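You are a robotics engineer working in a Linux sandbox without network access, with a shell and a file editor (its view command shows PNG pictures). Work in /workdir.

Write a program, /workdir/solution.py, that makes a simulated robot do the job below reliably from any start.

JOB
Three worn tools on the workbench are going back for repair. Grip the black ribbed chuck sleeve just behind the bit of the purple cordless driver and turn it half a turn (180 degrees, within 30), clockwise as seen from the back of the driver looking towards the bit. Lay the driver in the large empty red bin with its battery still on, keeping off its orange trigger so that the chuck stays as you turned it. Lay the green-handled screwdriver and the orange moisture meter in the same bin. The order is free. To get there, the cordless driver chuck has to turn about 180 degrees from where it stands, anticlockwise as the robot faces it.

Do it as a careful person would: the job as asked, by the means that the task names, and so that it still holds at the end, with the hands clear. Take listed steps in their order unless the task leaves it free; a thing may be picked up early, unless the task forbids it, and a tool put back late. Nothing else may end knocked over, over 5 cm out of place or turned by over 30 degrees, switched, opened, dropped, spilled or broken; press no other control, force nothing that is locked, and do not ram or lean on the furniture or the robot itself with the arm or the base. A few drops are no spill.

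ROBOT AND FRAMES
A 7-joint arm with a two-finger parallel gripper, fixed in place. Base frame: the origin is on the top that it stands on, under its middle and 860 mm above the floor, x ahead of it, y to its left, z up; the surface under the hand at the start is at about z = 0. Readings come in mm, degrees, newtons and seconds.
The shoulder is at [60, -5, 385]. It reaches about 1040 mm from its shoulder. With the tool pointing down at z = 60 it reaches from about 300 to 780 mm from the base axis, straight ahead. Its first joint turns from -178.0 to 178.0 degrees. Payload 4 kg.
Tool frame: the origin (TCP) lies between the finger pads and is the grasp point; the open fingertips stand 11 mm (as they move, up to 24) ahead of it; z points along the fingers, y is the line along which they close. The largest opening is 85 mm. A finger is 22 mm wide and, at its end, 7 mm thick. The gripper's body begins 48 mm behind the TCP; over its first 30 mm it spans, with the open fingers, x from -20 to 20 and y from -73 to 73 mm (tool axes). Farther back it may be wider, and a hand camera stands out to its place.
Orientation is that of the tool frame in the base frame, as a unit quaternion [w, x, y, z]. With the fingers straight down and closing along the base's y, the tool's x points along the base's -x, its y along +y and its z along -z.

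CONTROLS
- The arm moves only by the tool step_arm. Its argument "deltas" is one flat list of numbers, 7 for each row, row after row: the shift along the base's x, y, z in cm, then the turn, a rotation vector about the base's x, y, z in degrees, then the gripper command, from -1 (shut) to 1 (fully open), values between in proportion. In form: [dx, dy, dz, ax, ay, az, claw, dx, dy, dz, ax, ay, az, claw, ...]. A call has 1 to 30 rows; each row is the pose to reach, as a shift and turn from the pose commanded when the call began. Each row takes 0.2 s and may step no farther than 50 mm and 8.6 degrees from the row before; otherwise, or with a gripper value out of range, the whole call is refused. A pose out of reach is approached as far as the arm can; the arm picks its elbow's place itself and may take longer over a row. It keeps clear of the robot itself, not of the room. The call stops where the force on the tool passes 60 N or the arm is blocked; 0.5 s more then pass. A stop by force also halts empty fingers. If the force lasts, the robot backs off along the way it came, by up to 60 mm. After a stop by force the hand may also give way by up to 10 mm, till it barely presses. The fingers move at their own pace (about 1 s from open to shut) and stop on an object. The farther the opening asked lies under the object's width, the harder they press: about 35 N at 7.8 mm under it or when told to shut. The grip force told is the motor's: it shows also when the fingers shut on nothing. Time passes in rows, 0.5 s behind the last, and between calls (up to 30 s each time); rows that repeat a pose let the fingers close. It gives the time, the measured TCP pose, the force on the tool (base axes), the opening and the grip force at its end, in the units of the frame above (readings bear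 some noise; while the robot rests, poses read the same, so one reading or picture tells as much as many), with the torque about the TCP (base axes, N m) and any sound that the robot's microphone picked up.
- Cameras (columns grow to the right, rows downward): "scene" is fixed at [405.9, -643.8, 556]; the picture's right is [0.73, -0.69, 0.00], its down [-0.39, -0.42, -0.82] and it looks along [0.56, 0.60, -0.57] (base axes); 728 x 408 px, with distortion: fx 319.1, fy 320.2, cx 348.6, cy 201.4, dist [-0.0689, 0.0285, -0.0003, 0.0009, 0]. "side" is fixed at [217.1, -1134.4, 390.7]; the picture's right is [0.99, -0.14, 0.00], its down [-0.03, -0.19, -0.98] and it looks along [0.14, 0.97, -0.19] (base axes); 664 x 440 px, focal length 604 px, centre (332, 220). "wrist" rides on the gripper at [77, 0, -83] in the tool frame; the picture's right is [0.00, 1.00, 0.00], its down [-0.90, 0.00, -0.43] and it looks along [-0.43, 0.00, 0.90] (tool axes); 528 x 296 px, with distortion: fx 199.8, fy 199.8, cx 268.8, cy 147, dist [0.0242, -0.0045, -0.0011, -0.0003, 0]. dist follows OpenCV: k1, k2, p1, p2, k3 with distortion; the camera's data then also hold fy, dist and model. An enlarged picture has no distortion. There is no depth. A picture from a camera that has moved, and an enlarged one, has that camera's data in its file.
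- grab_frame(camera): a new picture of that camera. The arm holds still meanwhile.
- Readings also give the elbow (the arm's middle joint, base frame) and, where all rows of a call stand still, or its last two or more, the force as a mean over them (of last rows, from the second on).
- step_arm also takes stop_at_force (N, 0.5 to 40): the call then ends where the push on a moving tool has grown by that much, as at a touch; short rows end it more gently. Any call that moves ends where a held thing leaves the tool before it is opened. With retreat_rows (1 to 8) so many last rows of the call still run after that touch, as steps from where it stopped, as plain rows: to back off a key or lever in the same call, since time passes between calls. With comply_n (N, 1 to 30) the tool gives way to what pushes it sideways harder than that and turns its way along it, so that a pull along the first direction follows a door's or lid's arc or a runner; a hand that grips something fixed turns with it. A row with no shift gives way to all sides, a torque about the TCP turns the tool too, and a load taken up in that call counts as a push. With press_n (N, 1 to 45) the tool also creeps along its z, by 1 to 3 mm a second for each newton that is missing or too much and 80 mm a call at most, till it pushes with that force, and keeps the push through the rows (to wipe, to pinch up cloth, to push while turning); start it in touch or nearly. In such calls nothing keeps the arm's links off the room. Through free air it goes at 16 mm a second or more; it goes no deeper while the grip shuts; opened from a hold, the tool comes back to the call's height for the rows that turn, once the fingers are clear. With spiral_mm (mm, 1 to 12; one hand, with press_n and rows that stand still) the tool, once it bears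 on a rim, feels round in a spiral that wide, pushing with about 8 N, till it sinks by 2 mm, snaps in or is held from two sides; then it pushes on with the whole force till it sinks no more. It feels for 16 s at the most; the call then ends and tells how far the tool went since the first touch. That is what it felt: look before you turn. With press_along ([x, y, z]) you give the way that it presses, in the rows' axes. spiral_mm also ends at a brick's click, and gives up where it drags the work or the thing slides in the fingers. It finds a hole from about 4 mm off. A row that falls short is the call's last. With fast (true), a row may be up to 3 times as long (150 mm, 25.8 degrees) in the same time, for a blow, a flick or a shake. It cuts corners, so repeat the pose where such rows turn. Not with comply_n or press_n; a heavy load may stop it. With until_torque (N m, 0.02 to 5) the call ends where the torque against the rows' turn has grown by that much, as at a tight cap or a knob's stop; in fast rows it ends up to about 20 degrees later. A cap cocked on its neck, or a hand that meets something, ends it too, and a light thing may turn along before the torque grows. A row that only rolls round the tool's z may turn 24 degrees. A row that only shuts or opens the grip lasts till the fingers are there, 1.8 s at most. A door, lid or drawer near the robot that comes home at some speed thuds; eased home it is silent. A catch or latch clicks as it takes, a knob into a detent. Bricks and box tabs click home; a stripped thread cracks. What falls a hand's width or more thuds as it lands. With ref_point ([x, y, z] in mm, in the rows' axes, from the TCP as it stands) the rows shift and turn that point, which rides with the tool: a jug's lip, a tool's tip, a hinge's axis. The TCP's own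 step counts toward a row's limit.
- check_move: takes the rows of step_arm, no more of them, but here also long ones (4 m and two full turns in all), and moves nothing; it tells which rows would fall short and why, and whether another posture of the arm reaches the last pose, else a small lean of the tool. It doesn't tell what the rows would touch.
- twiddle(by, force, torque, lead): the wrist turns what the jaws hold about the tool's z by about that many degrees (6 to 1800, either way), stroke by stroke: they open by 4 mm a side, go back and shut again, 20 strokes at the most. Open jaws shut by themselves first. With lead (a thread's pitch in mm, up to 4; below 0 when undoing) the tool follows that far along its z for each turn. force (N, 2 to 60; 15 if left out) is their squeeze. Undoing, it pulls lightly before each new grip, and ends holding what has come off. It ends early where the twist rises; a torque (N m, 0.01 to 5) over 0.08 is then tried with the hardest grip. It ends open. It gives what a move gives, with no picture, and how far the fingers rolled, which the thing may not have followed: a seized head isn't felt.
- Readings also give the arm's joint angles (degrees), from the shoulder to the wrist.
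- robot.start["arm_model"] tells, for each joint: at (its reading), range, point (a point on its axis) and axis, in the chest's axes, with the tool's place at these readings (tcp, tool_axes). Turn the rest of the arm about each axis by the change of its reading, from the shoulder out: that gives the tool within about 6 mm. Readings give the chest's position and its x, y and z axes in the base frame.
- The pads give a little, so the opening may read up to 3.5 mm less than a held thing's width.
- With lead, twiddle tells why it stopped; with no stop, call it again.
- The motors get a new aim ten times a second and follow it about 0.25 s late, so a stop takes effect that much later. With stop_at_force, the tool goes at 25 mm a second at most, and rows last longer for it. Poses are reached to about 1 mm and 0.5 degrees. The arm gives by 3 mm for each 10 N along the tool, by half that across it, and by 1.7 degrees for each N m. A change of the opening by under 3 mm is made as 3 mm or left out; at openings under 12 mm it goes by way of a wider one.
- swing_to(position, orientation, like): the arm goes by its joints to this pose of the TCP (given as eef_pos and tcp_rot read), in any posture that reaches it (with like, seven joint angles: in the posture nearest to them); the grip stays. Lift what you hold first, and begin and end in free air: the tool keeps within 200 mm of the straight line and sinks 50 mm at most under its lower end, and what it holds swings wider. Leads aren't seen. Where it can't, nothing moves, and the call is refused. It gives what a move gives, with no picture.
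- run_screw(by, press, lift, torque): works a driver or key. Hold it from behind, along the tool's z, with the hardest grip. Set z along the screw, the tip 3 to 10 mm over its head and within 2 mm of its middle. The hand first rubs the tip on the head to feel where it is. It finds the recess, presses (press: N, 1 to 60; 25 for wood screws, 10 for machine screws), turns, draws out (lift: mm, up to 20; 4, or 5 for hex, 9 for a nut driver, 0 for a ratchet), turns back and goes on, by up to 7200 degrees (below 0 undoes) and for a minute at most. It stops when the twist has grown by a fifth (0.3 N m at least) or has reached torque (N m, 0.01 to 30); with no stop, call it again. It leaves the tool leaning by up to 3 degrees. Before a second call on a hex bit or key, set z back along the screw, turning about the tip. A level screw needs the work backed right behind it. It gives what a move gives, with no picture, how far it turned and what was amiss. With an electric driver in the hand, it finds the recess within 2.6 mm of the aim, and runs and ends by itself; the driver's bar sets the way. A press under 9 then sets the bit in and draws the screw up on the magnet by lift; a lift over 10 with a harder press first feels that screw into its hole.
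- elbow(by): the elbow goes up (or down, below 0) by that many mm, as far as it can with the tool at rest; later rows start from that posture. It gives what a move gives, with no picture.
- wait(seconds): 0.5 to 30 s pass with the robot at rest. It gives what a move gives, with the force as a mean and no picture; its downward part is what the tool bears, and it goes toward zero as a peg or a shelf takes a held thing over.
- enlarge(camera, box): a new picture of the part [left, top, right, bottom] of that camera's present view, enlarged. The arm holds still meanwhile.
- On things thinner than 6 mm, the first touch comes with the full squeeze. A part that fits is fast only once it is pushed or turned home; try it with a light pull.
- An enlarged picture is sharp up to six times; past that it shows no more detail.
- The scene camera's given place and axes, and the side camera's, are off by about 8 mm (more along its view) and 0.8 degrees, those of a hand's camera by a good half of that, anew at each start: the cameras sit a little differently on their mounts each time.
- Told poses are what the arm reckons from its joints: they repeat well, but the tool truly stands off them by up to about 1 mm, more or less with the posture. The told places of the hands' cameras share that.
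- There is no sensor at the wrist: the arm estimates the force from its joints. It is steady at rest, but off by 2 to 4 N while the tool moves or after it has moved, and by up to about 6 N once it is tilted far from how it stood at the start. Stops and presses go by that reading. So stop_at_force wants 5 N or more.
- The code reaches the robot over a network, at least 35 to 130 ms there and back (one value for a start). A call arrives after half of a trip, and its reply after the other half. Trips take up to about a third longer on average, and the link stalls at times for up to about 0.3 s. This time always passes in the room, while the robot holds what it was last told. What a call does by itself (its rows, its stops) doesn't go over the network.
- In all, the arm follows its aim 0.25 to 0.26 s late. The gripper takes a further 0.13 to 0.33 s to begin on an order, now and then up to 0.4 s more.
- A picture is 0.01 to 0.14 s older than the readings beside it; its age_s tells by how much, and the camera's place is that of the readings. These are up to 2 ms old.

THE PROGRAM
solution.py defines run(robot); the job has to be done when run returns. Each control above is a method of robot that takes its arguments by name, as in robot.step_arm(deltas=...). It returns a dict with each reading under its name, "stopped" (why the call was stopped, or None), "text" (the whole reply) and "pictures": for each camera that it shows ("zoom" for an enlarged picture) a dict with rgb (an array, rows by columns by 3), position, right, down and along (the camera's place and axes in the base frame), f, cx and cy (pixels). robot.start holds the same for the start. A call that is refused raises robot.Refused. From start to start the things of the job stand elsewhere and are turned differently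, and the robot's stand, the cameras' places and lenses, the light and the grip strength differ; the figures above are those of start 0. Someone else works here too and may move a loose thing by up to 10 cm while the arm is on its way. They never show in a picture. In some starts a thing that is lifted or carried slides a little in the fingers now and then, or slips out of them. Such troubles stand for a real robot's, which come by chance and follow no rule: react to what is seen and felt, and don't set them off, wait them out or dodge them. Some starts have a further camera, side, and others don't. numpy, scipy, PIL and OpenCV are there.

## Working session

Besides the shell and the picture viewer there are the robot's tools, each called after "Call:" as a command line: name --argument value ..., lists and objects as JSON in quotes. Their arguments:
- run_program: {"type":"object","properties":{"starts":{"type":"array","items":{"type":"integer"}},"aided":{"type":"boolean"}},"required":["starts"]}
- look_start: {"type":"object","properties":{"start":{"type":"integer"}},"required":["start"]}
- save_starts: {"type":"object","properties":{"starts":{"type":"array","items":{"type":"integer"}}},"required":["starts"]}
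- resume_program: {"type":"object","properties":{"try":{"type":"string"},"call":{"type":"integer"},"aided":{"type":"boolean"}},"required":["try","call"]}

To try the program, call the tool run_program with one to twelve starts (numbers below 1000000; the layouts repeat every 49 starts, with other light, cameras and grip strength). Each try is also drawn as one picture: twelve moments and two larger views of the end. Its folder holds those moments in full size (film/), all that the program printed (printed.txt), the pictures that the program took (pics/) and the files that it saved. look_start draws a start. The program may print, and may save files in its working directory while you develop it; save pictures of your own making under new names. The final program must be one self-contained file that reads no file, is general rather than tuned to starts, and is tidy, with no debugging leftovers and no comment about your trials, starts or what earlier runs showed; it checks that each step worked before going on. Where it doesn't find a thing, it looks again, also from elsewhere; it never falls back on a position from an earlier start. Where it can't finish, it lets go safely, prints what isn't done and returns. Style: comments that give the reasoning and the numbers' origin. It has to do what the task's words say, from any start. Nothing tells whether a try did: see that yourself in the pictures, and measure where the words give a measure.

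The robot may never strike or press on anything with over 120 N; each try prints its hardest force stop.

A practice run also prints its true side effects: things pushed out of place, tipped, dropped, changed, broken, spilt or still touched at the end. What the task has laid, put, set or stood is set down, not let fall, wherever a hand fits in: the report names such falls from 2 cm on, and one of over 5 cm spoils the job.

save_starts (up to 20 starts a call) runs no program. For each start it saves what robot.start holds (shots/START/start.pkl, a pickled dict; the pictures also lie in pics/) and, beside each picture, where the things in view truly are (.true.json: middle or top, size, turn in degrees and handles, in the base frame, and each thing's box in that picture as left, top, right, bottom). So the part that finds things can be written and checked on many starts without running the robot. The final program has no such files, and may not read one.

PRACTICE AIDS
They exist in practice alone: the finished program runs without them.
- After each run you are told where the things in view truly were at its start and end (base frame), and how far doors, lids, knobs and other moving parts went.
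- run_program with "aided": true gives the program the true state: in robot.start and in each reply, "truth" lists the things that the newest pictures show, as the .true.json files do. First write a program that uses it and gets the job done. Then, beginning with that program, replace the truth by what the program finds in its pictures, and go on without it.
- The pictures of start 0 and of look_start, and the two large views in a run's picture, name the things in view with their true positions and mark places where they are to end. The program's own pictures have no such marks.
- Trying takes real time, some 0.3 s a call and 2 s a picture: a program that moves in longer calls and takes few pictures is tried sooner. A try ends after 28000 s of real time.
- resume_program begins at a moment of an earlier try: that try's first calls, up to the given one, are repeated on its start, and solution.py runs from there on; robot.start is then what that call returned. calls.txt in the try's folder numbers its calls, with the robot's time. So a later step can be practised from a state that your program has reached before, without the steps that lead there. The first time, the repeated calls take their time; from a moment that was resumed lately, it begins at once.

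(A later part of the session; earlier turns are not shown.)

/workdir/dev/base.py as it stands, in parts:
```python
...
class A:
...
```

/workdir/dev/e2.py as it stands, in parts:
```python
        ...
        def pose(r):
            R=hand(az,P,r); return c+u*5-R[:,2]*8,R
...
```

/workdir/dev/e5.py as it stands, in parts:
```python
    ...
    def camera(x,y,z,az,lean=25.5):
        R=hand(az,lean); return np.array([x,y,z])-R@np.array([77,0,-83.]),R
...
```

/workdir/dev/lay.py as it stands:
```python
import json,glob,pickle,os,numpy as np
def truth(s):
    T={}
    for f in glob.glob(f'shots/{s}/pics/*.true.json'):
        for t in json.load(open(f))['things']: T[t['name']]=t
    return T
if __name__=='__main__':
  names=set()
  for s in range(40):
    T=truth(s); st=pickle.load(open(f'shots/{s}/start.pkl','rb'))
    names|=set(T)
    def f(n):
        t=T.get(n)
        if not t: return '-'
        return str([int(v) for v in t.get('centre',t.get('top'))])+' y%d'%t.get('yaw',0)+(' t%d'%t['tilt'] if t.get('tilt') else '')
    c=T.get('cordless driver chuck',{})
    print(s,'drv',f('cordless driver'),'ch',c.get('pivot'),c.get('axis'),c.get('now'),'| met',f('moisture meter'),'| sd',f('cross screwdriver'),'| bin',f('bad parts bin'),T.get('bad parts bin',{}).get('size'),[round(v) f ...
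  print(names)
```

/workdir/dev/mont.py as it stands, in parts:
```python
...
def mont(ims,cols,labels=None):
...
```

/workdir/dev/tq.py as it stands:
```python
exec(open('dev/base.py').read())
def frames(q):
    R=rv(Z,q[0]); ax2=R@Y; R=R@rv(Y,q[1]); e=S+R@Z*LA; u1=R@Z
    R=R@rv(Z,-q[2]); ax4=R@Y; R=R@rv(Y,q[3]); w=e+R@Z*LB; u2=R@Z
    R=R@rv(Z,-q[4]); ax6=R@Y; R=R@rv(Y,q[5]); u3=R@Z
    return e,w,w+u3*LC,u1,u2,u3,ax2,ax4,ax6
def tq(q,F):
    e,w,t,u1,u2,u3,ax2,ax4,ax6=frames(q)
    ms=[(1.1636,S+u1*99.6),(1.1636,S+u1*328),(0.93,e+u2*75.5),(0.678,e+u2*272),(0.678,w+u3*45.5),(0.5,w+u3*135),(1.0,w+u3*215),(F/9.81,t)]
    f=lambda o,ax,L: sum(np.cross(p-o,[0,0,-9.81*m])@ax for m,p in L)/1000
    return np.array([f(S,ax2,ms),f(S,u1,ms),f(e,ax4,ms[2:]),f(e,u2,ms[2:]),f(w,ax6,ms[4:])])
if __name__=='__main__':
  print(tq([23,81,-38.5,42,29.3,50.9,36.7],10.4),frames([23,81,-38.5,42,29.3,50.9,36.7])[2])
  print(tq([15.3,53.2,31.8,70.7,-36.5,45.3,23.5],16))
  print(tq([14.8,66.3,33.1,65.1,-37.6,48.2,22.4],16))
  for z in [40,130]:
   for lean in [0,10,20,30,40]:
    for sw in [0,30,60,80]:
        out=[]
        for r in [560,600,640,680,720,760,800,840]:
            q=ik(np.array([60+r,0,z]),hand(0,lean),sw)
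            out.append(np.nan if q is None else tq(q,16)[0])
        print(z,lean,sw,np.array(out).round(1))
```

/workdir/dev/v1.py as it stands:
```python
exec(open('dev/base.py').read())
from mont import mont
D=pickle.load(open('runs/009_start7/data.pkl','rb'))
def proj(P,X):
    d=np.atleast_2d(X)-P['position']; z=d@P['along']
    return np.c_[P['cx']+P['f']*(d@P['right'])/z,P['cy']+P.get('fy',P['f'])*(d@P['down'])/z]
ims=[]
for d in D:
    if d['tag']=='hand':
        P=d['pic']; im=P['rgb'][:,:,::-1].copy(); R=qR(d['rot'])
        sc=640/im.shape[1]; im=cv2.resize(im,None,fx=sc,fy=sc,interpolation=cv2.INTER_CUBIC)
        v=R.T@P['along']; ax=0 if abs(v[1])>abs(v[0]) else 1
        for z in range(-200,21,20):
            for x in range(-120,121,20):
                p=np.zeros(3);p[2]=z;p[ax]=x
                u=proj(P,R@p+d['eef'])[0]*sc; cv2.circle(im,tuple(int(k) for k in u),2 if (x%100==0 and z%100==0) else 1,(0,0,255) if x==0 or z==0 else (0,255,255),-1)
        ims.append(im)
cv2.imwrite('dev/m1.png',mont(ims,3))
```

View /workdir/start0/pics/000_scene.png

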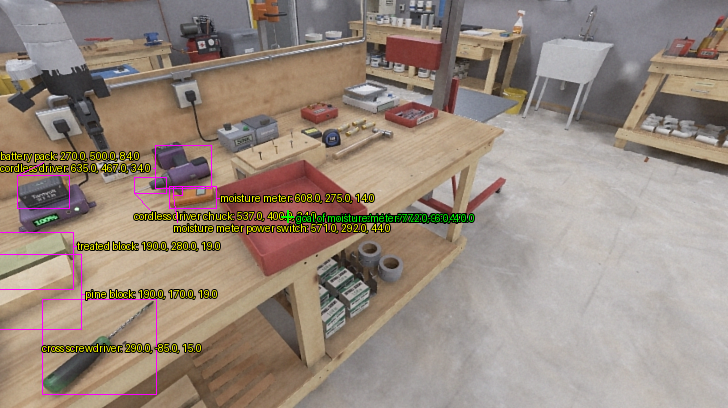

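```bash
cd /workdir && python3 dev/v1.py; cat dev/mont.py dev/e5.py; python3 - <<'E'
import sys; sys.path.insert(0,'dev')
from lay import *
for s in range(40):
    T=truth(s)
    def f(n):
        t=T.get(n)
        if not t: return '-'
        c=t.get('centre',t.get('top'))
        return '%4d %4d y%4d r%3d'%(c[0],c[1],t.get('yaw',0),np.hypot(c[0]-60,c[1]))
    print('%2d'%s,'drv',f('cordless driver'),'| met',f('moisture meter'),'| sd',f('cross screwdriver'),'| bin',f('bad parts bin'))
import json
print(json.dumps(truth(7)))
E
```

```text
import sys,cv2,numpy as np
def mont(ims,cols,labels=None):
    h=max(i.shape[0] for i in ims); w=max(i.shape[1] for i in ims)
    rows=(len(ims)+cols-1)//cols
    M=np.zeros((rows*h,cols*w,3),np.uint8)
    for k,i in enumerate(ims):
        i=i.copy()
        if labels: cv2.putText(i,str(labels[k]),(4,18),0,0.6,(0,255,255),2)
        M[k//cols*h:k//cols*h+i.shape[0],k%cols*w:k%cols*w+i.shape[1]]=i
    return M
if __name__=='__main__':
    out=sys.argv[1]; cols=int(sys.argv[2]); sc=float(sys.argv[3]); fs=sys.argv[4:]
    ims=[cv2.resize(cv2.imread(f),None,fx=sc,fy=sc,interpolation=cv2.INTER_CUBIC if sc>1 else cv2.INTER_AREA) for f in fs]
    cv2.imwrite(out,mont(ims,cols,[f.split('/')[1][:12]+' '+f.split('/')[-1][:-4] if '/' in f else f for f in fs]))
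def run(robot):
    import io,contextlib
    log=open('log.txt','w')
    with contextlib.redirect_stdout(log):
        try: run2(robot)
        except Exception as e:
            import traceback; traceback.print_exc(file=log)
    log.close()
def run2(robot):
    a=A(robot); data=[]
    def shot(tag,box=None):
        r=a.pic(box); p=r['pictures']['zoom' if box else 'wrist']
        data.append(dict(tag=tag,pic=p,eef=a.last['eef_pos'],rot=a.last['tcp_rot'],gap=a.last['finger_gap'],truth=r.get('truth'),t=a.last['time']))
        pickle.dump(data,open('data.pkl','wb'))
    def camera(x,y,z,az,lean=25.5):
        R=hand(az,lean); return np.array([x,y,z])-R@np.array([77,0,-83.]),R
    p0=a.p; a0=np.degrees(np.arctan2(p0[1],p0[0]-60))
    def ring(az,r,z=470): return camera(60+r*np.cos(np.radians(az)),r*np.sin(np.radians(az)),z,az,25.5 if r>500 else 5)
    a.swing(*ring(a0,560)); shot('first')
    for d in [-45,45]:
        if 'cordless driver' not in a.T: a.swing(*ring(a0+d,560)); shot('more')
    b=a.T['cordless driver']['yaw']%360-180
    for az,r in [(-12,680),(13,680),(38,680),(55,450),(22,450),(-12,450)]:
        a.go([ring(b+az,r)]); a.show(); shot('survey')
    if abs(p0[0]-516)<2 or abs(p0[0]-485)<2:
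        for c in ['scene','side']:
            P=robot.start['pictures'][c]
            for az in [0,90,-90]:
                a.go([(np.array([500,0,230.]),hand(az))]); d=a.p+Z*80-P['position']; u=P['cx']+P['f']*(d@P['right'])/(d@P['along']); v=P['cy']+P['f']*(d@P['down'])/(d@P['along']); w=P['f']*230/(d@P['along'])
                try: 
                    r=robot.enlarge(camera=c,box=[float(x) for x in (u-w,v-w*.6,u+w,v+w*.6)]); data.append(dict(tag='hand',pic=r['pictures']['zoom'],eef=a.last['eef_pos'],rot=a.last['tcp_rot'],gap=a.last['finger_gap']))
                except Exception as e: print(e)
        a.go([(np.array([450,-330,300.]),hand(-40))])
        for g in [0,20,40,60,85]: a.grip(g); shot('fingers')
    def near(n,z,dz=0):
        t=a.T[n]; c=np.array(t.get('centre',t.get('top'))); az=np.degrees(np.arctan2(c[1],c[0]-60))
        for lean in [25.5,15,5,-5,-15,35,45]:
            R=hand(az,lean); p,R=a.cam_at(c+rv(Z,az)@X*-dz,z,R); q=ik(p,R)
            if q is not None and 15<q[3]<135 and q[5]>10: break
        a.go([(p,R)]); a.show(); shot(n); shot(n+' zoom',[132,50,396,198])
    near('bad parts bin',420,30); near('cordless driver',340,30)
    for n in ['moisture meter','cross screwdriver']:
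        a.go([(a.p*[1,1,0]+Z*250,a.R)])
        near(n,300,10)
        for att in range(3):
            t=a.T[n]; c=np.array(t['centre'],float); az=t['yaw']+(90 if 'meter' in n else 0); az0=np.degrees(np.arctan2(c[1],c[0]-60))
            if 'meter' not in n: c=np.array(t['handles'][0])+rv(Z,az)@X*15
            if np.cos(np.radians(az-az0))<0: az+=180
            R=hand(az); c[2]=27
            if ik(c+Z*150,R) is None or np.hypot(c[0]-60,c[1])<270: print('skip',n); c=None; break
            a.grip(76 if 'meter' in n else 55)
            for h in [150,120,90,65,45]:
                a.go([(c+Z*h,R)]); shot('hover '+n); print(h,a.T[n]['centre'],a.T[n]['yaw'])
                if np.linalg.norm(np.subtract(t['centre'],a.T[n]['centre']))>3: print('MOVED',t['centre']); break
            else: break
            a.go([(c+Z*150,R)])
        if c is None: continue
        P=lambda: print(n,a.T[n]['centre'],a.T[n]['yaw'],a.T[n]['tilt'])
        a.go([(c,R)],mm=10); a.show('down'); a.grip(0); a.show('shut'); shot('shut '+n); P()
        a.go([(c+Z*30,R)],mm=10,hold=3); a.show('lift')
        for d in [[0,0,100],[-30,0,130],[0,0,100],[0,0,30]]:
            a.go([(c+rv(Z,az0)@d,R)],mm=10,hold=3); a.show('carry'); shot('carry '+n); P()
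        a.go([(c+Z*0.5,R)],mm=5,hold=3); a.show('put'); a.grip(76 if 'meter' in n else 55); a.go([(c+Z*200,R)]); a.grip(85)
    shot('end')
 0 drv  635  467 y 180 r740 | met  608  275 y-115 r613 | sd  290  -85 y  23 r245 | bin  772   -6 y 172 r712
 1 drv  850 -189 y 135 r812 | met  709 -307 y  13 r717 | sd  153 -206 y -24 r226 | bin  605 -605 y  26 r814
 2 drv  635  467 y 180 r740 | met  514  247 y 157 r516 | sd  375  209 y-111 r378 | bin  745   -2 y 180 r685
 3 drv  154  815 y-135 r820 | met  315  409 y  52 r481 | sd  197  218 y  40 r257 | bin  520  520 y-142 r694
 4 drv  735  467 y 180 r820 | met  555  208 y-140 r536 | sd  590   11 y  76 r530 | bin  892    0 y  74 r832
 5 drv  735  467 y 180 r820 | met  524  335 y 119 r572 | sd  465  -26 y -63 r405 | bin  779  -40 y -92 r720
 6 drv  635  467 y 180 r740 | met  405  365 y 158 r502 | sd  448  108 y 124 r402 | bin  711  -24 y   2 r651
 7 drv  735  467 y 180 r820 | met  568  185 y -20 r540 | sd  355   13 y 161 r295 | bin  919  -11 y-109 r859
 8 drv  685  467 y 180 r780 | met  546  283 y -92 r562 | sd  503   29 y-157 r443 | bin  817  -15 y 179 r757
 9 drv  467 -635 y  90 r754 | met   73 -250 y-175 r250 | sd   14 -508 y-150 r510 | bin   -1 -745 y  90 r747
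10 drv  635  467 y 180 r740 | met  440  360 y 134 r523 | sd  327  -44 y 120 r270 | bin  644    8 y  54 r584
11 drv  735  467 y 180 r820 | met  500  307 y-150 r536 | sd  410  -84 y  10 r359 | bin  835  -32 y  89 r775
12 drv  685  467 y 180 r780 | met  501  232 y -60 r498 | sd  330 -112 y 169 r292 | bin  784   -8 y -92 r724
13 drv  635  467 y 180 r740 | met  430  325 y 151 r492 | sd  478   44 y 163 r420 | bin  745   -2 y 180 r685
14 drv  685  467 y 180 r780 | met  555   96 y  30 r504 | sd  469  -52 y   8 r412 | bin  795   -2 y 180 r735
15 drv  685  467 y 180 r780 | met  398  352 y   0 r488 | sd  339  -59 y-158 r285 | bin  892   -6 y-104 r832
16 drv  685  467 y 180 r780 | met  645  243 y -69 r633 | sd  447  139 y -65 r411 | bin  712  -26 y  98 r652
17 drv  685  467 y 180 r780 | met  544  308 y -90 r573 | sd  380   47 y -94 r323 | bin  921   15 y  91 r861
18 drv  685  467 y 180 r780 | met  444  222 y 172 r443 | sd  499  -15 y  25 r439 | bin  811  -13 y -94 r751
19 drv  850 -189 y 135 r812 | met  629 -168 y-108 r593 | sd  169 -189 y  77 r218 | bin  596 -598 y 135 r803
20 drv  685  467 y 180 r780 | met  419  293 y  -7 r463 | sd  327  -20 y 153 r267 | bin  731   17 y  77 r671
21 drv  685  467 y 180 r780 | met  535  260 y  70 r541 | sd  439  -42 y  64 r381 | bin  795   -2 y 180 r735
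22 drv  685  467 y 180 r780 | met  491  327 y 106 r541 | sd  440   13 y  -9 r380 | bin  741  -11 y-176 r681
23 drv  468 -685 y  90 r797 | met  398 -504 y -50 r606 | sd    7 -245 y-173 r250 | bin   -4 -886 y   9 r888
24 drv  885 -225 y 135 r855 | met  769 -353 y  46 r792 | sd  174 -218 y -86 r246 | bin  660 -687 y-141 r912
25 drv  815 -154 y 135 r770 | met  580  -79 y  71 r525 | sd  108 -220 y-169 r225 | bin  412 -426 y-125 r552
26 drv  685  467 y 180 r780 | met  536  170 y -73 r505 | sd  488  -57 y -64 r431 | bin  833    9 y  77 r773
27 drv  635  467 y 180 r740 | met  485  273 y  89 r505 | sd  340   51 y -14 r284 | bin  690  -10 y-102 r630
28 drv  735  467 y 180 r820 | met  478  272 y -96 r498 | sd  630   75 y  94 r574 | bin  888  -23 y -85 r828
29 drv  468 -685 y  90 r797 | met  369 -427 y -38 r527 | sd   34 -251 y -98 r252 | bin   -1 -795 y  90 r797
30 drv  735  467 y 180 r820 | met  469   -5 y  32 r409 | sd  613  150 y -93 r572 | bin  875   -2 y  -3 r815
31 drv  685  467 y 180 r780 | met  373  393 y -92 r502 | sd  460  -30 y 101 r401 | bin  795   -2 y 180 r735
32 drv  635  467 y 180 r740 | met  387  178 y  93 r372 | sd  320  -77 y -92 r271 | bin  756   -9 y-104 r696
33 drv  685  467 y 180 r780 | met  480  399 y-133 r579 | sd  442  186 y -39 r424 | bin  822  -36 y  86 r762
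34 drv  685  467 y 180 r780 | met  517   22 y  60 r457 | sd  262  -98 y 166 r224 | bin  834  -30 y  92 r774
35 drv  468 -785 y  90 r884 | met   66 -608 y 141 r608 | sd   61 -259 y  75 r259 | bin   -1 -895 y  90 r897
36 drv  635  467 y 180 r740 | met  540  157 y-174 r505 | sd  282  -44 y 126 r226 | bin  779  -18 y  -7 r719
37 drv  785  467 y 180 r862 | met  521  290 y 142 r544 | sd  355  -58 y-166 r300 | bin  863   -6 y  84 r803
38 drv  850 -189 y 135 r812 | met  438 -240 y  -4 r447 | sd  190 -202 y-174 r240 | bin  596 -598 y 135 r803
39 drv  885 -225 y 135 r855 | met  541 -297 y  23 r565 | sd  144 -295 y -49 r306 | bin  672 -675 y  44 r911
{"cordless driver chuck": {"name": "cordless driver chuck", "centre": [637.0, 400.0, 34.0], "moves": "turns", "axis": [-1.0, 0.0, 0.0], "pivot": [650.0, 400.0, 34.0], "now": -0.0, "shut_open": [0.0, 360.0], "box": [488, 237, 512, 247]}, "cross screwdriver": {"name": "cross screwdriver", "centre": [355.0, 13.0, 15.0], "size": [204.0, 34.0, 31.0], "yaw": 161.0, "tilt": 0, "foot_top_z": [0.0, 31.0], "handles": [[408.0, -6.0, 15.0]], "box": [427, 308, 499, 334]}, "bad parts bin": {"name": "bad parts bin", "top": [919.0, -11.0, 4.0], "size": [280.0, 320.0], "yaw": -109.0}, "cordless driver": {"name": "cordless driver", "centre": [735.0, 467.0, 34.0], "size": [150.0, 68.0, 194.0], "yaw": 180.0, "tilt": 90, "foot_top_z": [0.0, 68.0], "handles": [[749.0, 485.0, 34.0]], "box": [500, 216, 549, 253]}, "moisture meter": {"name": "moisture meter", "centre": [568.0, 185.0, 14.0], "size": [56.0, 143.0, 28.0], "yaw": -20.0, "tilt": 0, "foot_top_z": [0.0, 28.0], "box": [499, 268, 520, 298]}, "moisture meter power switch": {"name": "moisture meter power switch", "centre": [554.0, 147.0, 44.0], "handles": [[553.0, 143.0, 52.0]], "moves": "turns", "axis":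 [-0.94, 0.34, 0.0], "pivot": [556.0, 152.0, 30.0], "now": -0.0, "shut_open": [0.0, 50.0], "box": [508, 279, 515, 285]}}
```

View /workdir/dev/m1.png

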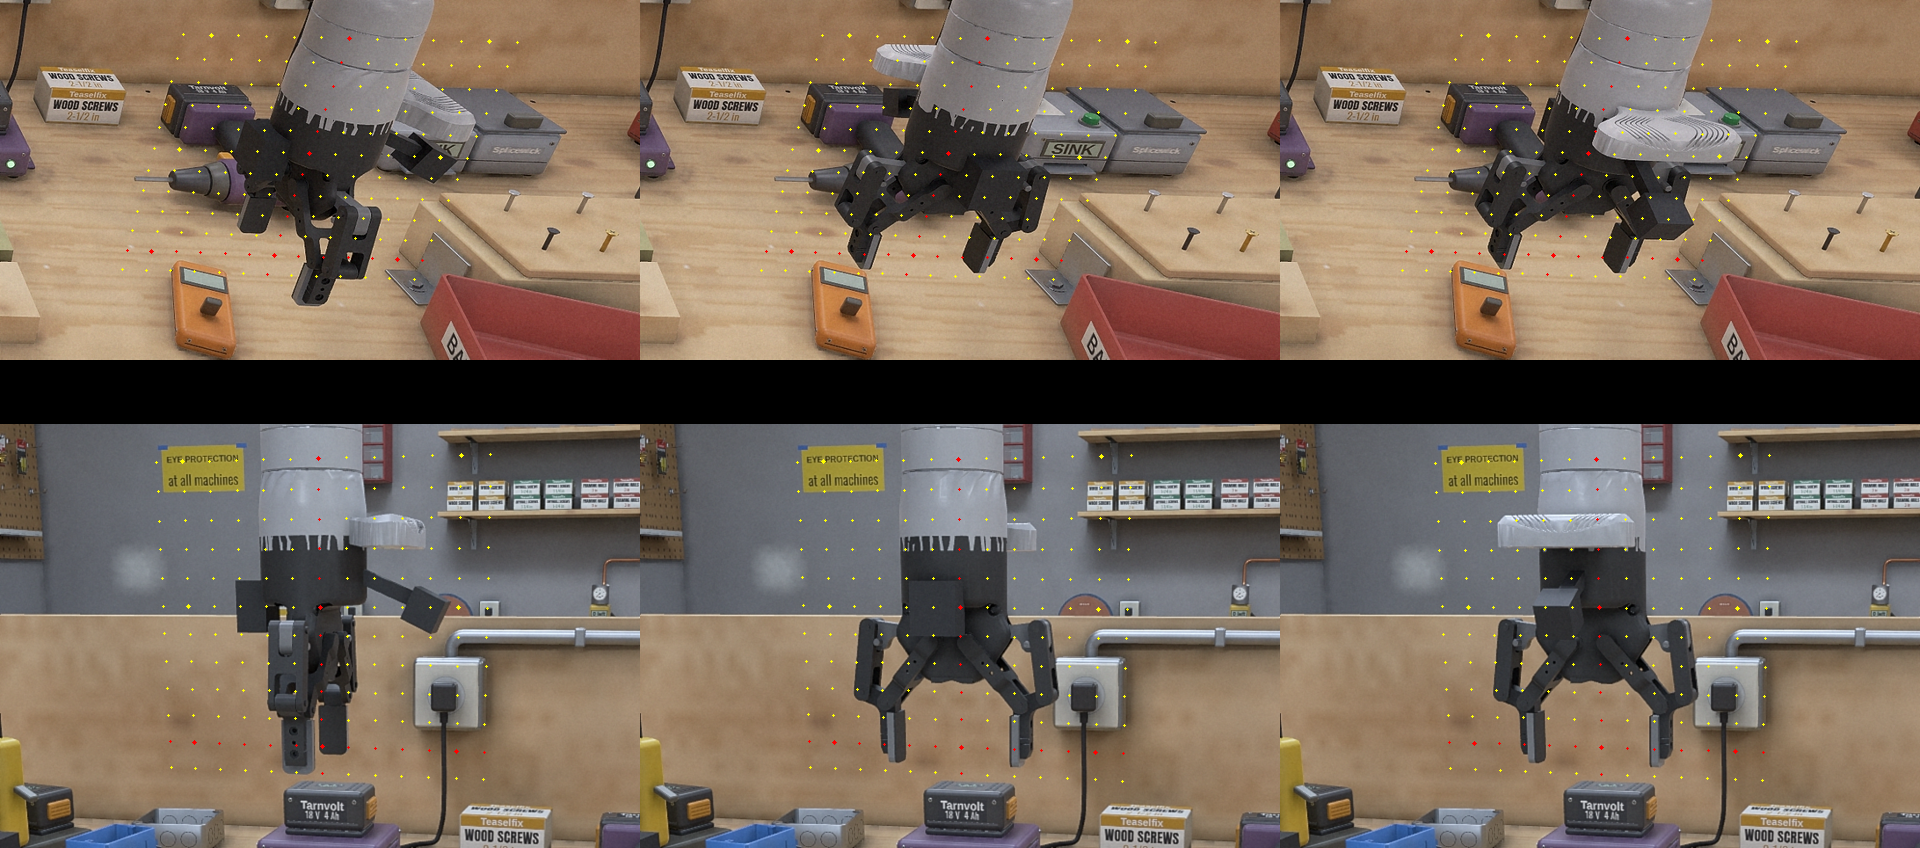

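```bash
cd /workdir && python3 dev/tq.py | tail -40; cat > dev/v2.py <<'E'
exec(open('dev/base.py').read())
from mont import mont
D=pickle.load(open(sys.argv[1]+'/data.pkl','rb'))
print([d['tag'] for d in D]); print({k:v for k,v in D[1]['pic'].items() if k!='rgb'})
ims=[d['pic']['rgb'][:,:,::-1] for d in D if d['tag'] in ('survey','bad parts bin','cordless driver','cordless driver zoom')]
cv2.imwrite('dev/m1.png',mont(ims,3))
E
python3 dev/v2.py runs/009_start37
```

```text
40 0 0 [32.5 34.5 36.6 38.7 40.7  nan  nan  nan]
40 0 30 [31.5 33.8 36.  38.3 40.6  nan  nan  nan]
40 0 60 [30.1 32.5 35.  37.7 40.4  nan  nan  nan]
40 0 80 [29.4 31.9 34.5 37.4 40.3  nan  nan  nan]
40 10 0 [31.1 33.2 35.2 37.3 39.4 41.4  nan  nan]
40 10 30 [30.  32.2 34.4 36.6 38.9 41.2  nan  nan]
40 10 60 [28.2 30.5 32.9 35.4 38.1 40.9  nan  nan]
40 10 80 [27.5 29.8 32.2 34.9 37.7 40.7  nan  nan]
40 20 0 [30.  32.  34.  36.1 38.1 40.2 42.2  nan]
40 20 30 [28.7 30.8 32.9 35.1 37.3 39.6 41.9  nan]
40 20 60 [26.7 28.8 31.  33.4 35.9 38.6 41.4  nan]
40 20 80 [25.8 27.9 30.2 32.7 35.3 38.1 41.1  nan]
40 30 0 [29.2 31.1 33.1 35.  37.  39.  41.1 43.1]
40 30 30 [27.8 29.8 31.8 33.9 36.  38.2 40.5 42.7]
40 30 60 [25.6 27.5 29.6 31.8 34.2 36.7 39.3 42. ]
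40 30 80 [24.4 26.4 28.5 30.8 33.2 35.9 38.7 41.7]
40 40 0 [28.6 30.5 32.4 34.3 36.2 38.2 40.1 42.1]
40 40 30 [27.3 29.1 31.  33.  35.  37.1 39.3 41.5]
40 40 60 [24.8 26.6 28.5 30.5 32.8 35.1 37.6 40.2]
40 40 80 [23.3 25.1 27.1 29.2 31.5 34.  36.7 39.5]
130 0 0 [31.7 33.9 36.1 38.3 40.6  nan  nan  nan]
130 0 30 [30.7 33.1 35.5 38.  40.5  nan  nan  nan]
130 0 60 [29.4 32.  34.7 37.5 40.4  nan  nan  nan]
130 0 80 [29.2 31.7 34.4 37.3 40.3  nan  nan  nan]
130 10 0 [30.2 32.4 34.6 36.8 39.  41.2  nan  nan]
130 10 30 [28.9 31.3 33.7 36.1 38.5 41.   nan  nan]
130 10 60 [27.4 29.8 32.4 35.  37.8 40.7  nan  nan]
130 10 80 [27.2 29.5 32.  34.7 37.6 40.6  nan  nan]
130 20 0 [29.  31.1 33.2 35.4 37.5 39.7 41.9  nan]
130 20 30 [27.4 29.6 32.  34.3 36.7 39.2 41.6  nan]
130 20 60 [25.7 27.9 30.3 32.8 35.5 38.3 41.2  nan]
130 20 80 [25.4 27.6 29.9 32.4 35.1 38.  41.   nan]
130 30 0 [28.  30.1 32.1 34.2 36.4 38.5 40.6 42.8]
130 30 30 [26.3 28.4 30.6 32.9 35.2 37.6 40.  42.4]
130 30 60 [24.5 26.5 28.7 31.  33.5 36.2 38.9 41.8]
130 30 80 [24.1 26.  28.2 30.5 33.  35.7 38.5 41.5]
130 40 0 [27.4 29.4 31.4 33.4 35.5 37.5 39.6 41.7]
130 40 30 [25.8 27.7 29.7 31.9 34.1 36.4 38.7 41. ]
130 40 60 [23.8 25.6 27.6 29.7 32.  34.5 37.1 39.8]
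130 40 80 [23.1 24.9 26.8 28.9 31.3 33.8 36.4 39.3]
['first', 'survey', 'survey', 'survey', 'survey', 'survey', 'survey', 'bad parts bin', 'bad parts bin zoom', 'cordless driver', 'cordless driver zoom', 'moisture meter', 'moisture meter zoom', 'hover moisture meter', 'hover moisture meter', 'hover moisture meter', 'hover moisture meter', 'hover moisture meter', 'hover moisture meter', 'hover moisture meter', 'hover moisture meter', 'hover moisture meter', 'hover moisture meter', 'shut moisture meter', 'carry moisture meter', 'carry moisture meter', 'carry moisture meter', 'carry moisture meter', 'cross screwdriver', 'cross screwdriver zoom', 'hover cross screwdriver', 'hover cross screwdriver', 'hover cross screwdriver', 'hover cross screwdriver', 'hover cross screwdriver', 'shut cross screwdriver', 'carry cross screwdriver', 'carry cross screwdriver', 'carry cross screwdriver', 'carry cross screwdriver', 'end']
{'position': array([ 725.3, -140.4,  469.5]), 'right': array([-0.21, -0.98, -0.  ]), 'down': array([-0.98,  0.21,  0.  ]), 'along': array([ 0.,  0., -1.]), 'f': 199.8, 'cx': 268.8, 'cy': 147.0, 'fy': 199.8, 'dist': array([ 0.02, -0.  , -0.  , -0.  ,  0.  ]), 'model': 'radial', 'age_s': 0.041}
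```

View /workdir/dev/m1.png

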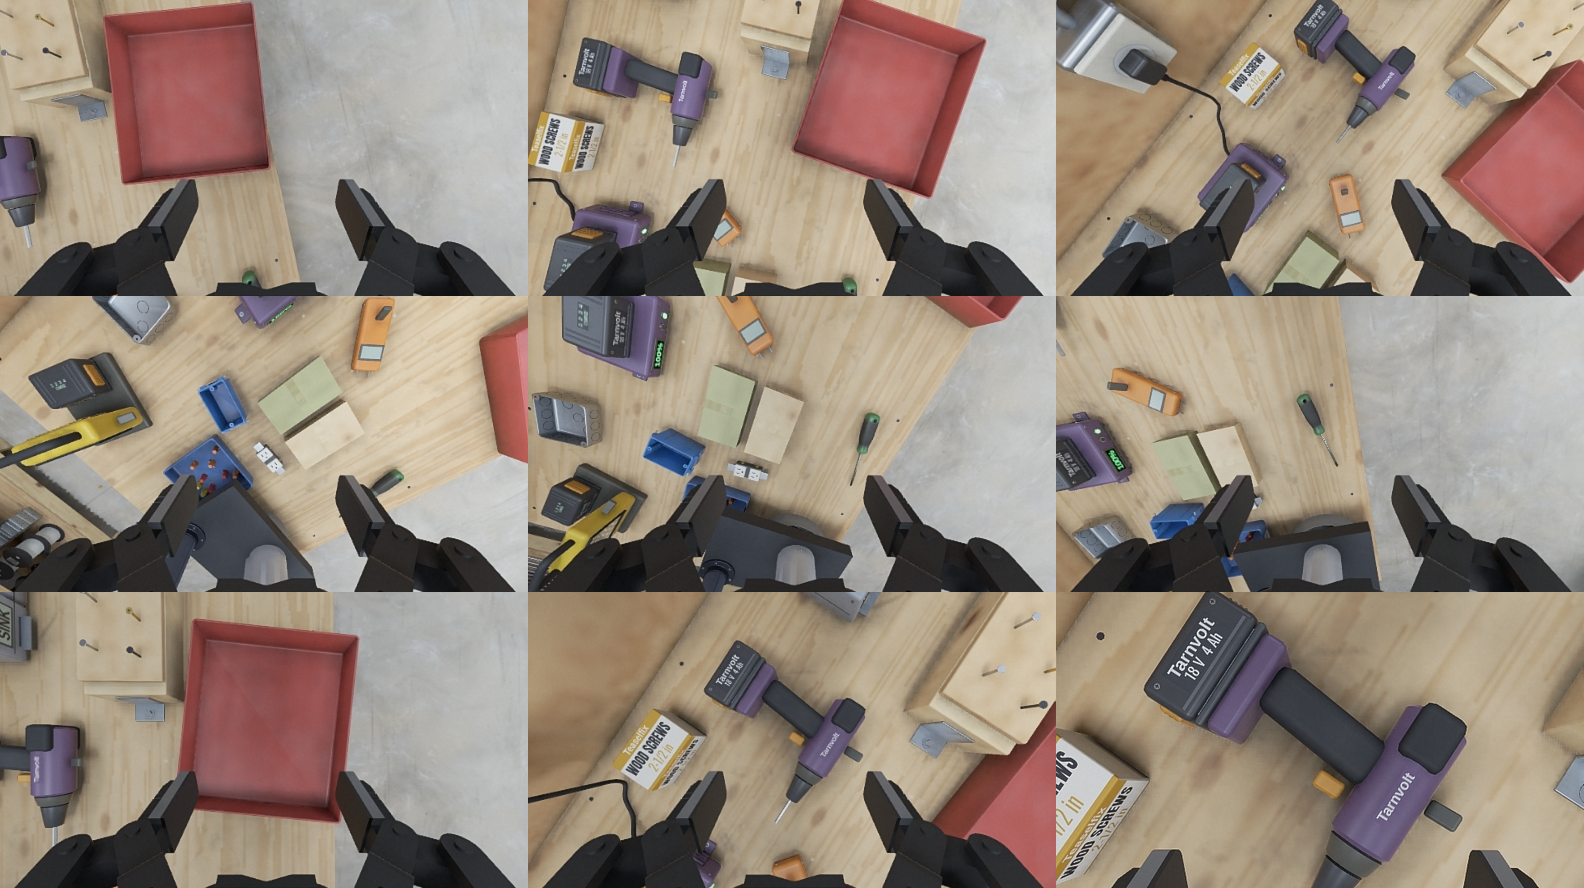

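```bash
mkdir -p /workdir/src && cd /workdir && cat > src/a_geometry.py <<'E'
import itertools

import cv2
import numpy as np
from scipy import ndimage
from scipy.optimize import least_squares
from scipy.spatial.transform import Rotation

# Lengths are in mm, angles in degrees, forces in N.  A "pose" of a thing on the bench is
# (x, y, yaw) in the base frame; a pose of the tool is a TCP position p and a rotation matrix R.
X, Y, Z = np.eye(3)


class Trouble(Exception):
    """A step did not work out; the message says what was seen or felt."""


# ------------------------------------------------------------------------------------------
# Geometry
# ------------------------------------------------------------------------------------------

def turn(axis, degrees):
    """Rotation matrix about a unit axis."""
    x, y, z = axis
    k = np.array([[0, -z, y], [z, 0, -x], [-y, x, 0]])
    a = np.radians(degrees)
    return np.eye(3) + np.sin(a) * k + (1 - np.cos(a)) * k @ k


def rotvec(R):
    return Rotation.from_matrix(R).as_rotvec(degrees=True)


def from_rotvec(v):
    return Rotation.from_rotvec(v, degrees=True).as_matrix()


def from_quaternion(q):
    return Rotation.from_quat(np.roll(q, -1)).as_matrix()


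def wrap(degrees):
    return (degrees + 180) % 360 - 180


def heading(degrees):
    return np.array([np.cos(np.radians(degrees)), np.sin(np.radians(degrees)), 0])


def bearing(v):
    return np.degrees(np.arctan2(v[1], v[0]))


def placed(points, pose):
    """Points of a thing's own frame in the base frame, for the thing lying at this pose."""
    return np.asarray(points, float) @ turn(Z, pose[2]).T + (pose[0], pose[1], 0)


def compose(outer, inner):
    """The pose that `inner`, given in the frame of `outer`, has in the base frame."""
    x, y, _ = placed((inner[0], inner[1], 0), outer)
    return np.array([x, y, wrap(outer[2] + inner[2])])


def inverse(pose):
    return compose((0, 0, -pose[2]), (-pose[0], -pose[1], 0))


def blend(a, b, share):
    """The pose this share of the way from a to b, turning the shorter way."""
    return np.asarray(a) + share * np.array([b[0] - a[0], b[1] - a[1], wrap(b[2] - a[2])])


def box(x, y, z):
    """Corners of a box, from its three (low, high) spans."""
    return np.array(list(itertools.product(x, y, z)), float)


def rod(*rings):
    """Corners of a round part along x, from rings of (x, y, z, radius)."""
    a = np.radians(np.arange(0, 360, 30))
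    return np.vstack([np.c_[np.full(12, x), y + r * np.cos(a), z + r * np.sin(a)]
                      for x, y, z, r in rings])


def hand(azimuth, lean=0, roll=0):
    """Tool orientation with the fingers down and the camera's side towards the azimuth.

    lean tips the wrist away from the camera's side, which keeps the pads upright;
    roll tips it sideways, about the level line of the azimuth."""
    return turn(Z, azimuth) @ turn(X, roll) @ turn(Y, -lean) @ np.diag([1.0, -1, -1])


def tip_ahead(gap):
    """How far the fingertips stand ahead of the TCP: 11 when open, 24 when shut, since each
    finger swings on a 57 mm link."""
    return np.sqrt(57.1 ** 2 - (gap / 2 - 5) ** 2) - 32


def finger_parts(gap):
    """Convex parts of both fingers and the palm in the tool frame, at this opening."""
    g, tip = gap / 2, tip_ahead(gap)
    swing = np.arctan2(tip + 32, g - 5) - np.radians(49 + 6.8)
    knee = (30.6 + 31.7 * np.cos(swing), -83.5 + 31.7 * np.sin(swing))
    heel = (g + 25.7, tip - 51)

    def link(half_width, *joints):
        return np.vstack([box((-half_width, half_width), (y - 6, y + 6), (z - 6, z + 6))
                          for y, z in joints])

    finger = [np.vstack([box((-11, 11), (g, g + 7), (tip,)), box((-11, 11), (g, g + 14), (tip - 37,))]),
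              link(14, (g + 7, tip - 38), heel), link(14, heel, knee),
              link(20, (g + 8, tip - 46), (13, -77))]
    return finger + [part * (1, -1, 1) for part in finger] + [box((-20, 20), (-36, 36), (-80, -48))]
E
cat > dev/p1.py <<'E'
exec(open('src/a_geometry.py').read())
import pickle,sys
from mont import mont
D=pickle.load(open('runs/009_start7/data.pkl','rb'))
ims=[]
for d in D:
    if d['tag'] in('fingers','shut moisture meter'):
        P=d['pic']; K=np.array([[P['f'],0,P['cx']],[0,P['fy'],P['cy']],[0,0,1]])
        im=cv2.undistort(P['rgb'],K,P['dist'])[:,:,::-1].copy(); R=from_quaternion(d['rot']); A=np.array([P['right'],P['down'],P['along']])
        for part in finger_parts(d['gap']):
            c=(part@R.T+d['eef']-P['position'])@A.T; c[:,2]=np.maximum(c[:,2],5); u=(c/c[:,2:])@K.T
            cv2.polylines(im,[cv2.convexHull(u[:,:2].astype(np.int32))],True,(0,255,255),1)
        ims.append(im)
cv2.imwrite('dev/m1.png',mont(ims,3))
E
python3 dev/p1.py
```

```text
(no output)
```

View /workdir/dev/m1.png

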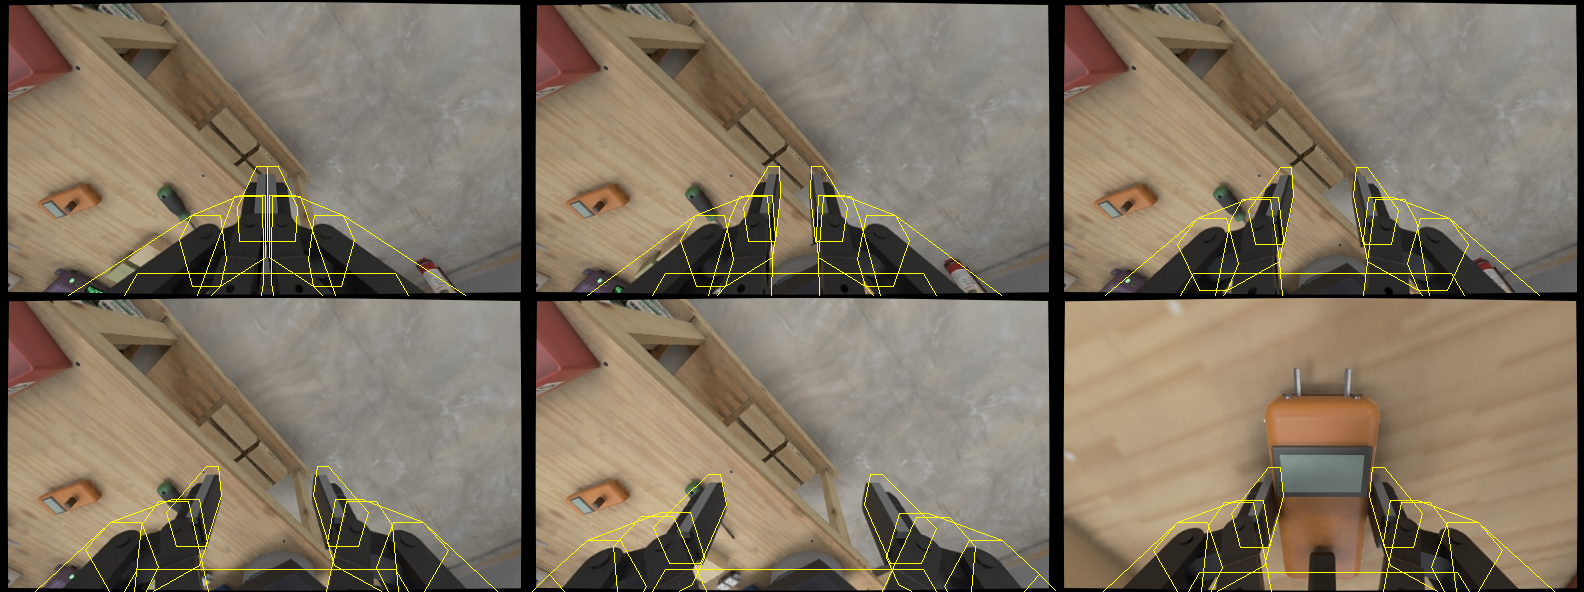

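```bash
cd /workdir && cat > src/b_view.py <<'E'


# ------------------------------------------------------------------------------------------
# Pictures
# ------------------------------------------------------------------------------------------

class Camera:
    """What holds for all pictures of the wrist camera and is learnt from the first ones."""

    def __init__(self):
        self.shift = np.zeros(3)      # true minus told place, in the camera's axes
        self.tilt = np.eye(3)         # turn from the told axes to the true ones
        self.wood = np.zeros(3)       # log colour of the bench: the reference for light and cast

    def set_mount(self, values):
        self.shift, self.tilt = np.array(values[:3]), from_rotvec(values[3:])


class View:
    """One wrist picture without distortion, with the pixels that the hand hides marked."""

    def __init__(self, camera, picture, p, R, gap):
        self.camera = camera
        self.focal = np.array([picture["f"], picture.get("fy", picture["f"])], float)
        self.centre = np.array([picture["cx"], picture["cy"]], float)
        self.told_place = np.array(picture["position"], float)
        self.told_axes = np.array([picture[k] for k in ("right", "down", "along")], float)
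        rgb = np.asarray(picture["rgb"], np.float32)
        seen = np.ones(rgb.shape[:2], np.float32)
        if picture.get("dist") is not None:
            K = np.array([[self.focal[0], 0, self.centre[0]], [0, self.focal[1], self.centre[1]], [0, 0, 1]])
            rgb, seen = (cv2.undistort(a, K, np.array(picture["dist"], float)) for a in (rgb, seen))
        self.rgb = rgb
        self.in_frame = seen > 0.99
        self.fingers = [part @ R.T + p for part in finger_parts(gap)]

    @property
    def place(self):
        return self.told_place + self.camera.shift @ self.told_axes

    @property
    def axes(self):
        return self.camera.tilt @ self.told_axes

    def project(self, points):
        c = (points - self.place) @ self.axes.T
        return c[..., :2] / np.maximum(c[..., 2:], 5) * self.focal + self.centre

    def on_plane(self, pixels, height):
        """Where the rays through these pixels meet the level plane at this height."""
        flat = (np.asarray(pixels, float) - self.centre) / self.focal
        rays = np.concatenate([flat, np.ones_like(flat[..., :1])], -1) @ self.axes
        return self.place + rays * (height - self.place[2]) / np.minimum(rays[..., 2:], -1e-3)

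    def usable(self, margin=3):
        """Pixels that show the room; the margin, in mm at the fingers, is for the mount's error."""
        hidden = np.zeros(self.in_frame.shape, np.uint8)
        for part in self.fingers:
            cv2.fillConvexPoly(hidden, cv2.convexHull(self.project(part).astype(np.int32)), 1)
        grow = 2 * int(margin * self.focal[0] / 100) + 1      # the fingers are 100 mm away
        return self.in_frame & (cv2.dilate(hidden, np.ones((grow, grow), np.uint8)) == 0)

    def log_colour(self, blur=0.7):
        """Per pixel: log brightness, log red/green and log blue/green."""
        r, g, b = np.log(cv2.GaussianBlur(self.rgb, (0, 0), blur) + 8).transpose(2, 0, 1)
        return np.dstack([(r + g + b) / 3, r - g, b - g])

    def sample(self, image, points, outside=0):
        """The image's values where these points, an array of rows by columns by 3, appear."""
        uv = self.project(points).astype(np.float32)
        return cv2.remap(image, uv, None, cv2.INTER_LINEAR, borderValue=(outside,) * 4)
E
cat > dev/common.py <<'E'
import pickle,sys,time,glob
import numpy as np
np.set_printoptions(precision=2,suppress=True,linewidth=200)
for f in sorted(glob.glob('src/[a-e]_*.py')): exec(compile(open(f).read(),f,'exec'))
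from mont import mont
def load(run):
    D=pickle.load(open(run+'/data.pkl','rb')); cam=Camera(); T={}
    for d in D:
        for t in d.get('truth') or []: T[t['name']]=t
        d['T']=dict(T)
        if d['tag']!='hand': d['v']=View(cam,d['pic'],np.array(d['eef']),from_quaternion(d['rot']),d['gap'])
    return D,cam
RUNS=['runs/009_start%d'%s for s in (7,9,10,24,33,37)]
def bgr(a): return np.clip(a,0,255).astype(np.uint8)[:,:,::-1].copy()
E
cat > dev/p2.py <<'E'
exec(open('dev/common.py').read())
ims=[]
for run in RUNS:
    D,cam=load(run); V=[d['v'] for d in D if d['tag']=='survey']
    L=np.vstack([v.log_colour()[v.usable()] for v in V])
    H,_,_=np.histogram2d(L[:,1],L[:,2],bins=200,range=[[-1,1.4],[-1.2,1.2]])
    im=cv2.applyColorMap((np.log1p(H)*28).clip(0,255).astype(np.uint8),cv2.COLORMAP_INFERNO)
    im=cv2.resize(im,None,fx=2,fy=2,interpolation=0)
    for t in np.arange(-1,1.3,.5):
        cv2.line(im,(0,int((t+1)/2.4*400)),(400,int((t+1)/2.4*400)),(90,90,90)); cv2.line(im,(int((t+1.2)/2.4*400),0),(int((t+1.2)/2.4*400),400),(90,90,90))
    ims.append(im); ims.append(cv2.resize(bgr(V[2].rgb[:,100:396]),(400,400)))
cv2.imwrite('dev/m1.png',mont(ims,4))
E
python3 dev/p2.py
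```

```text
(no output)
```

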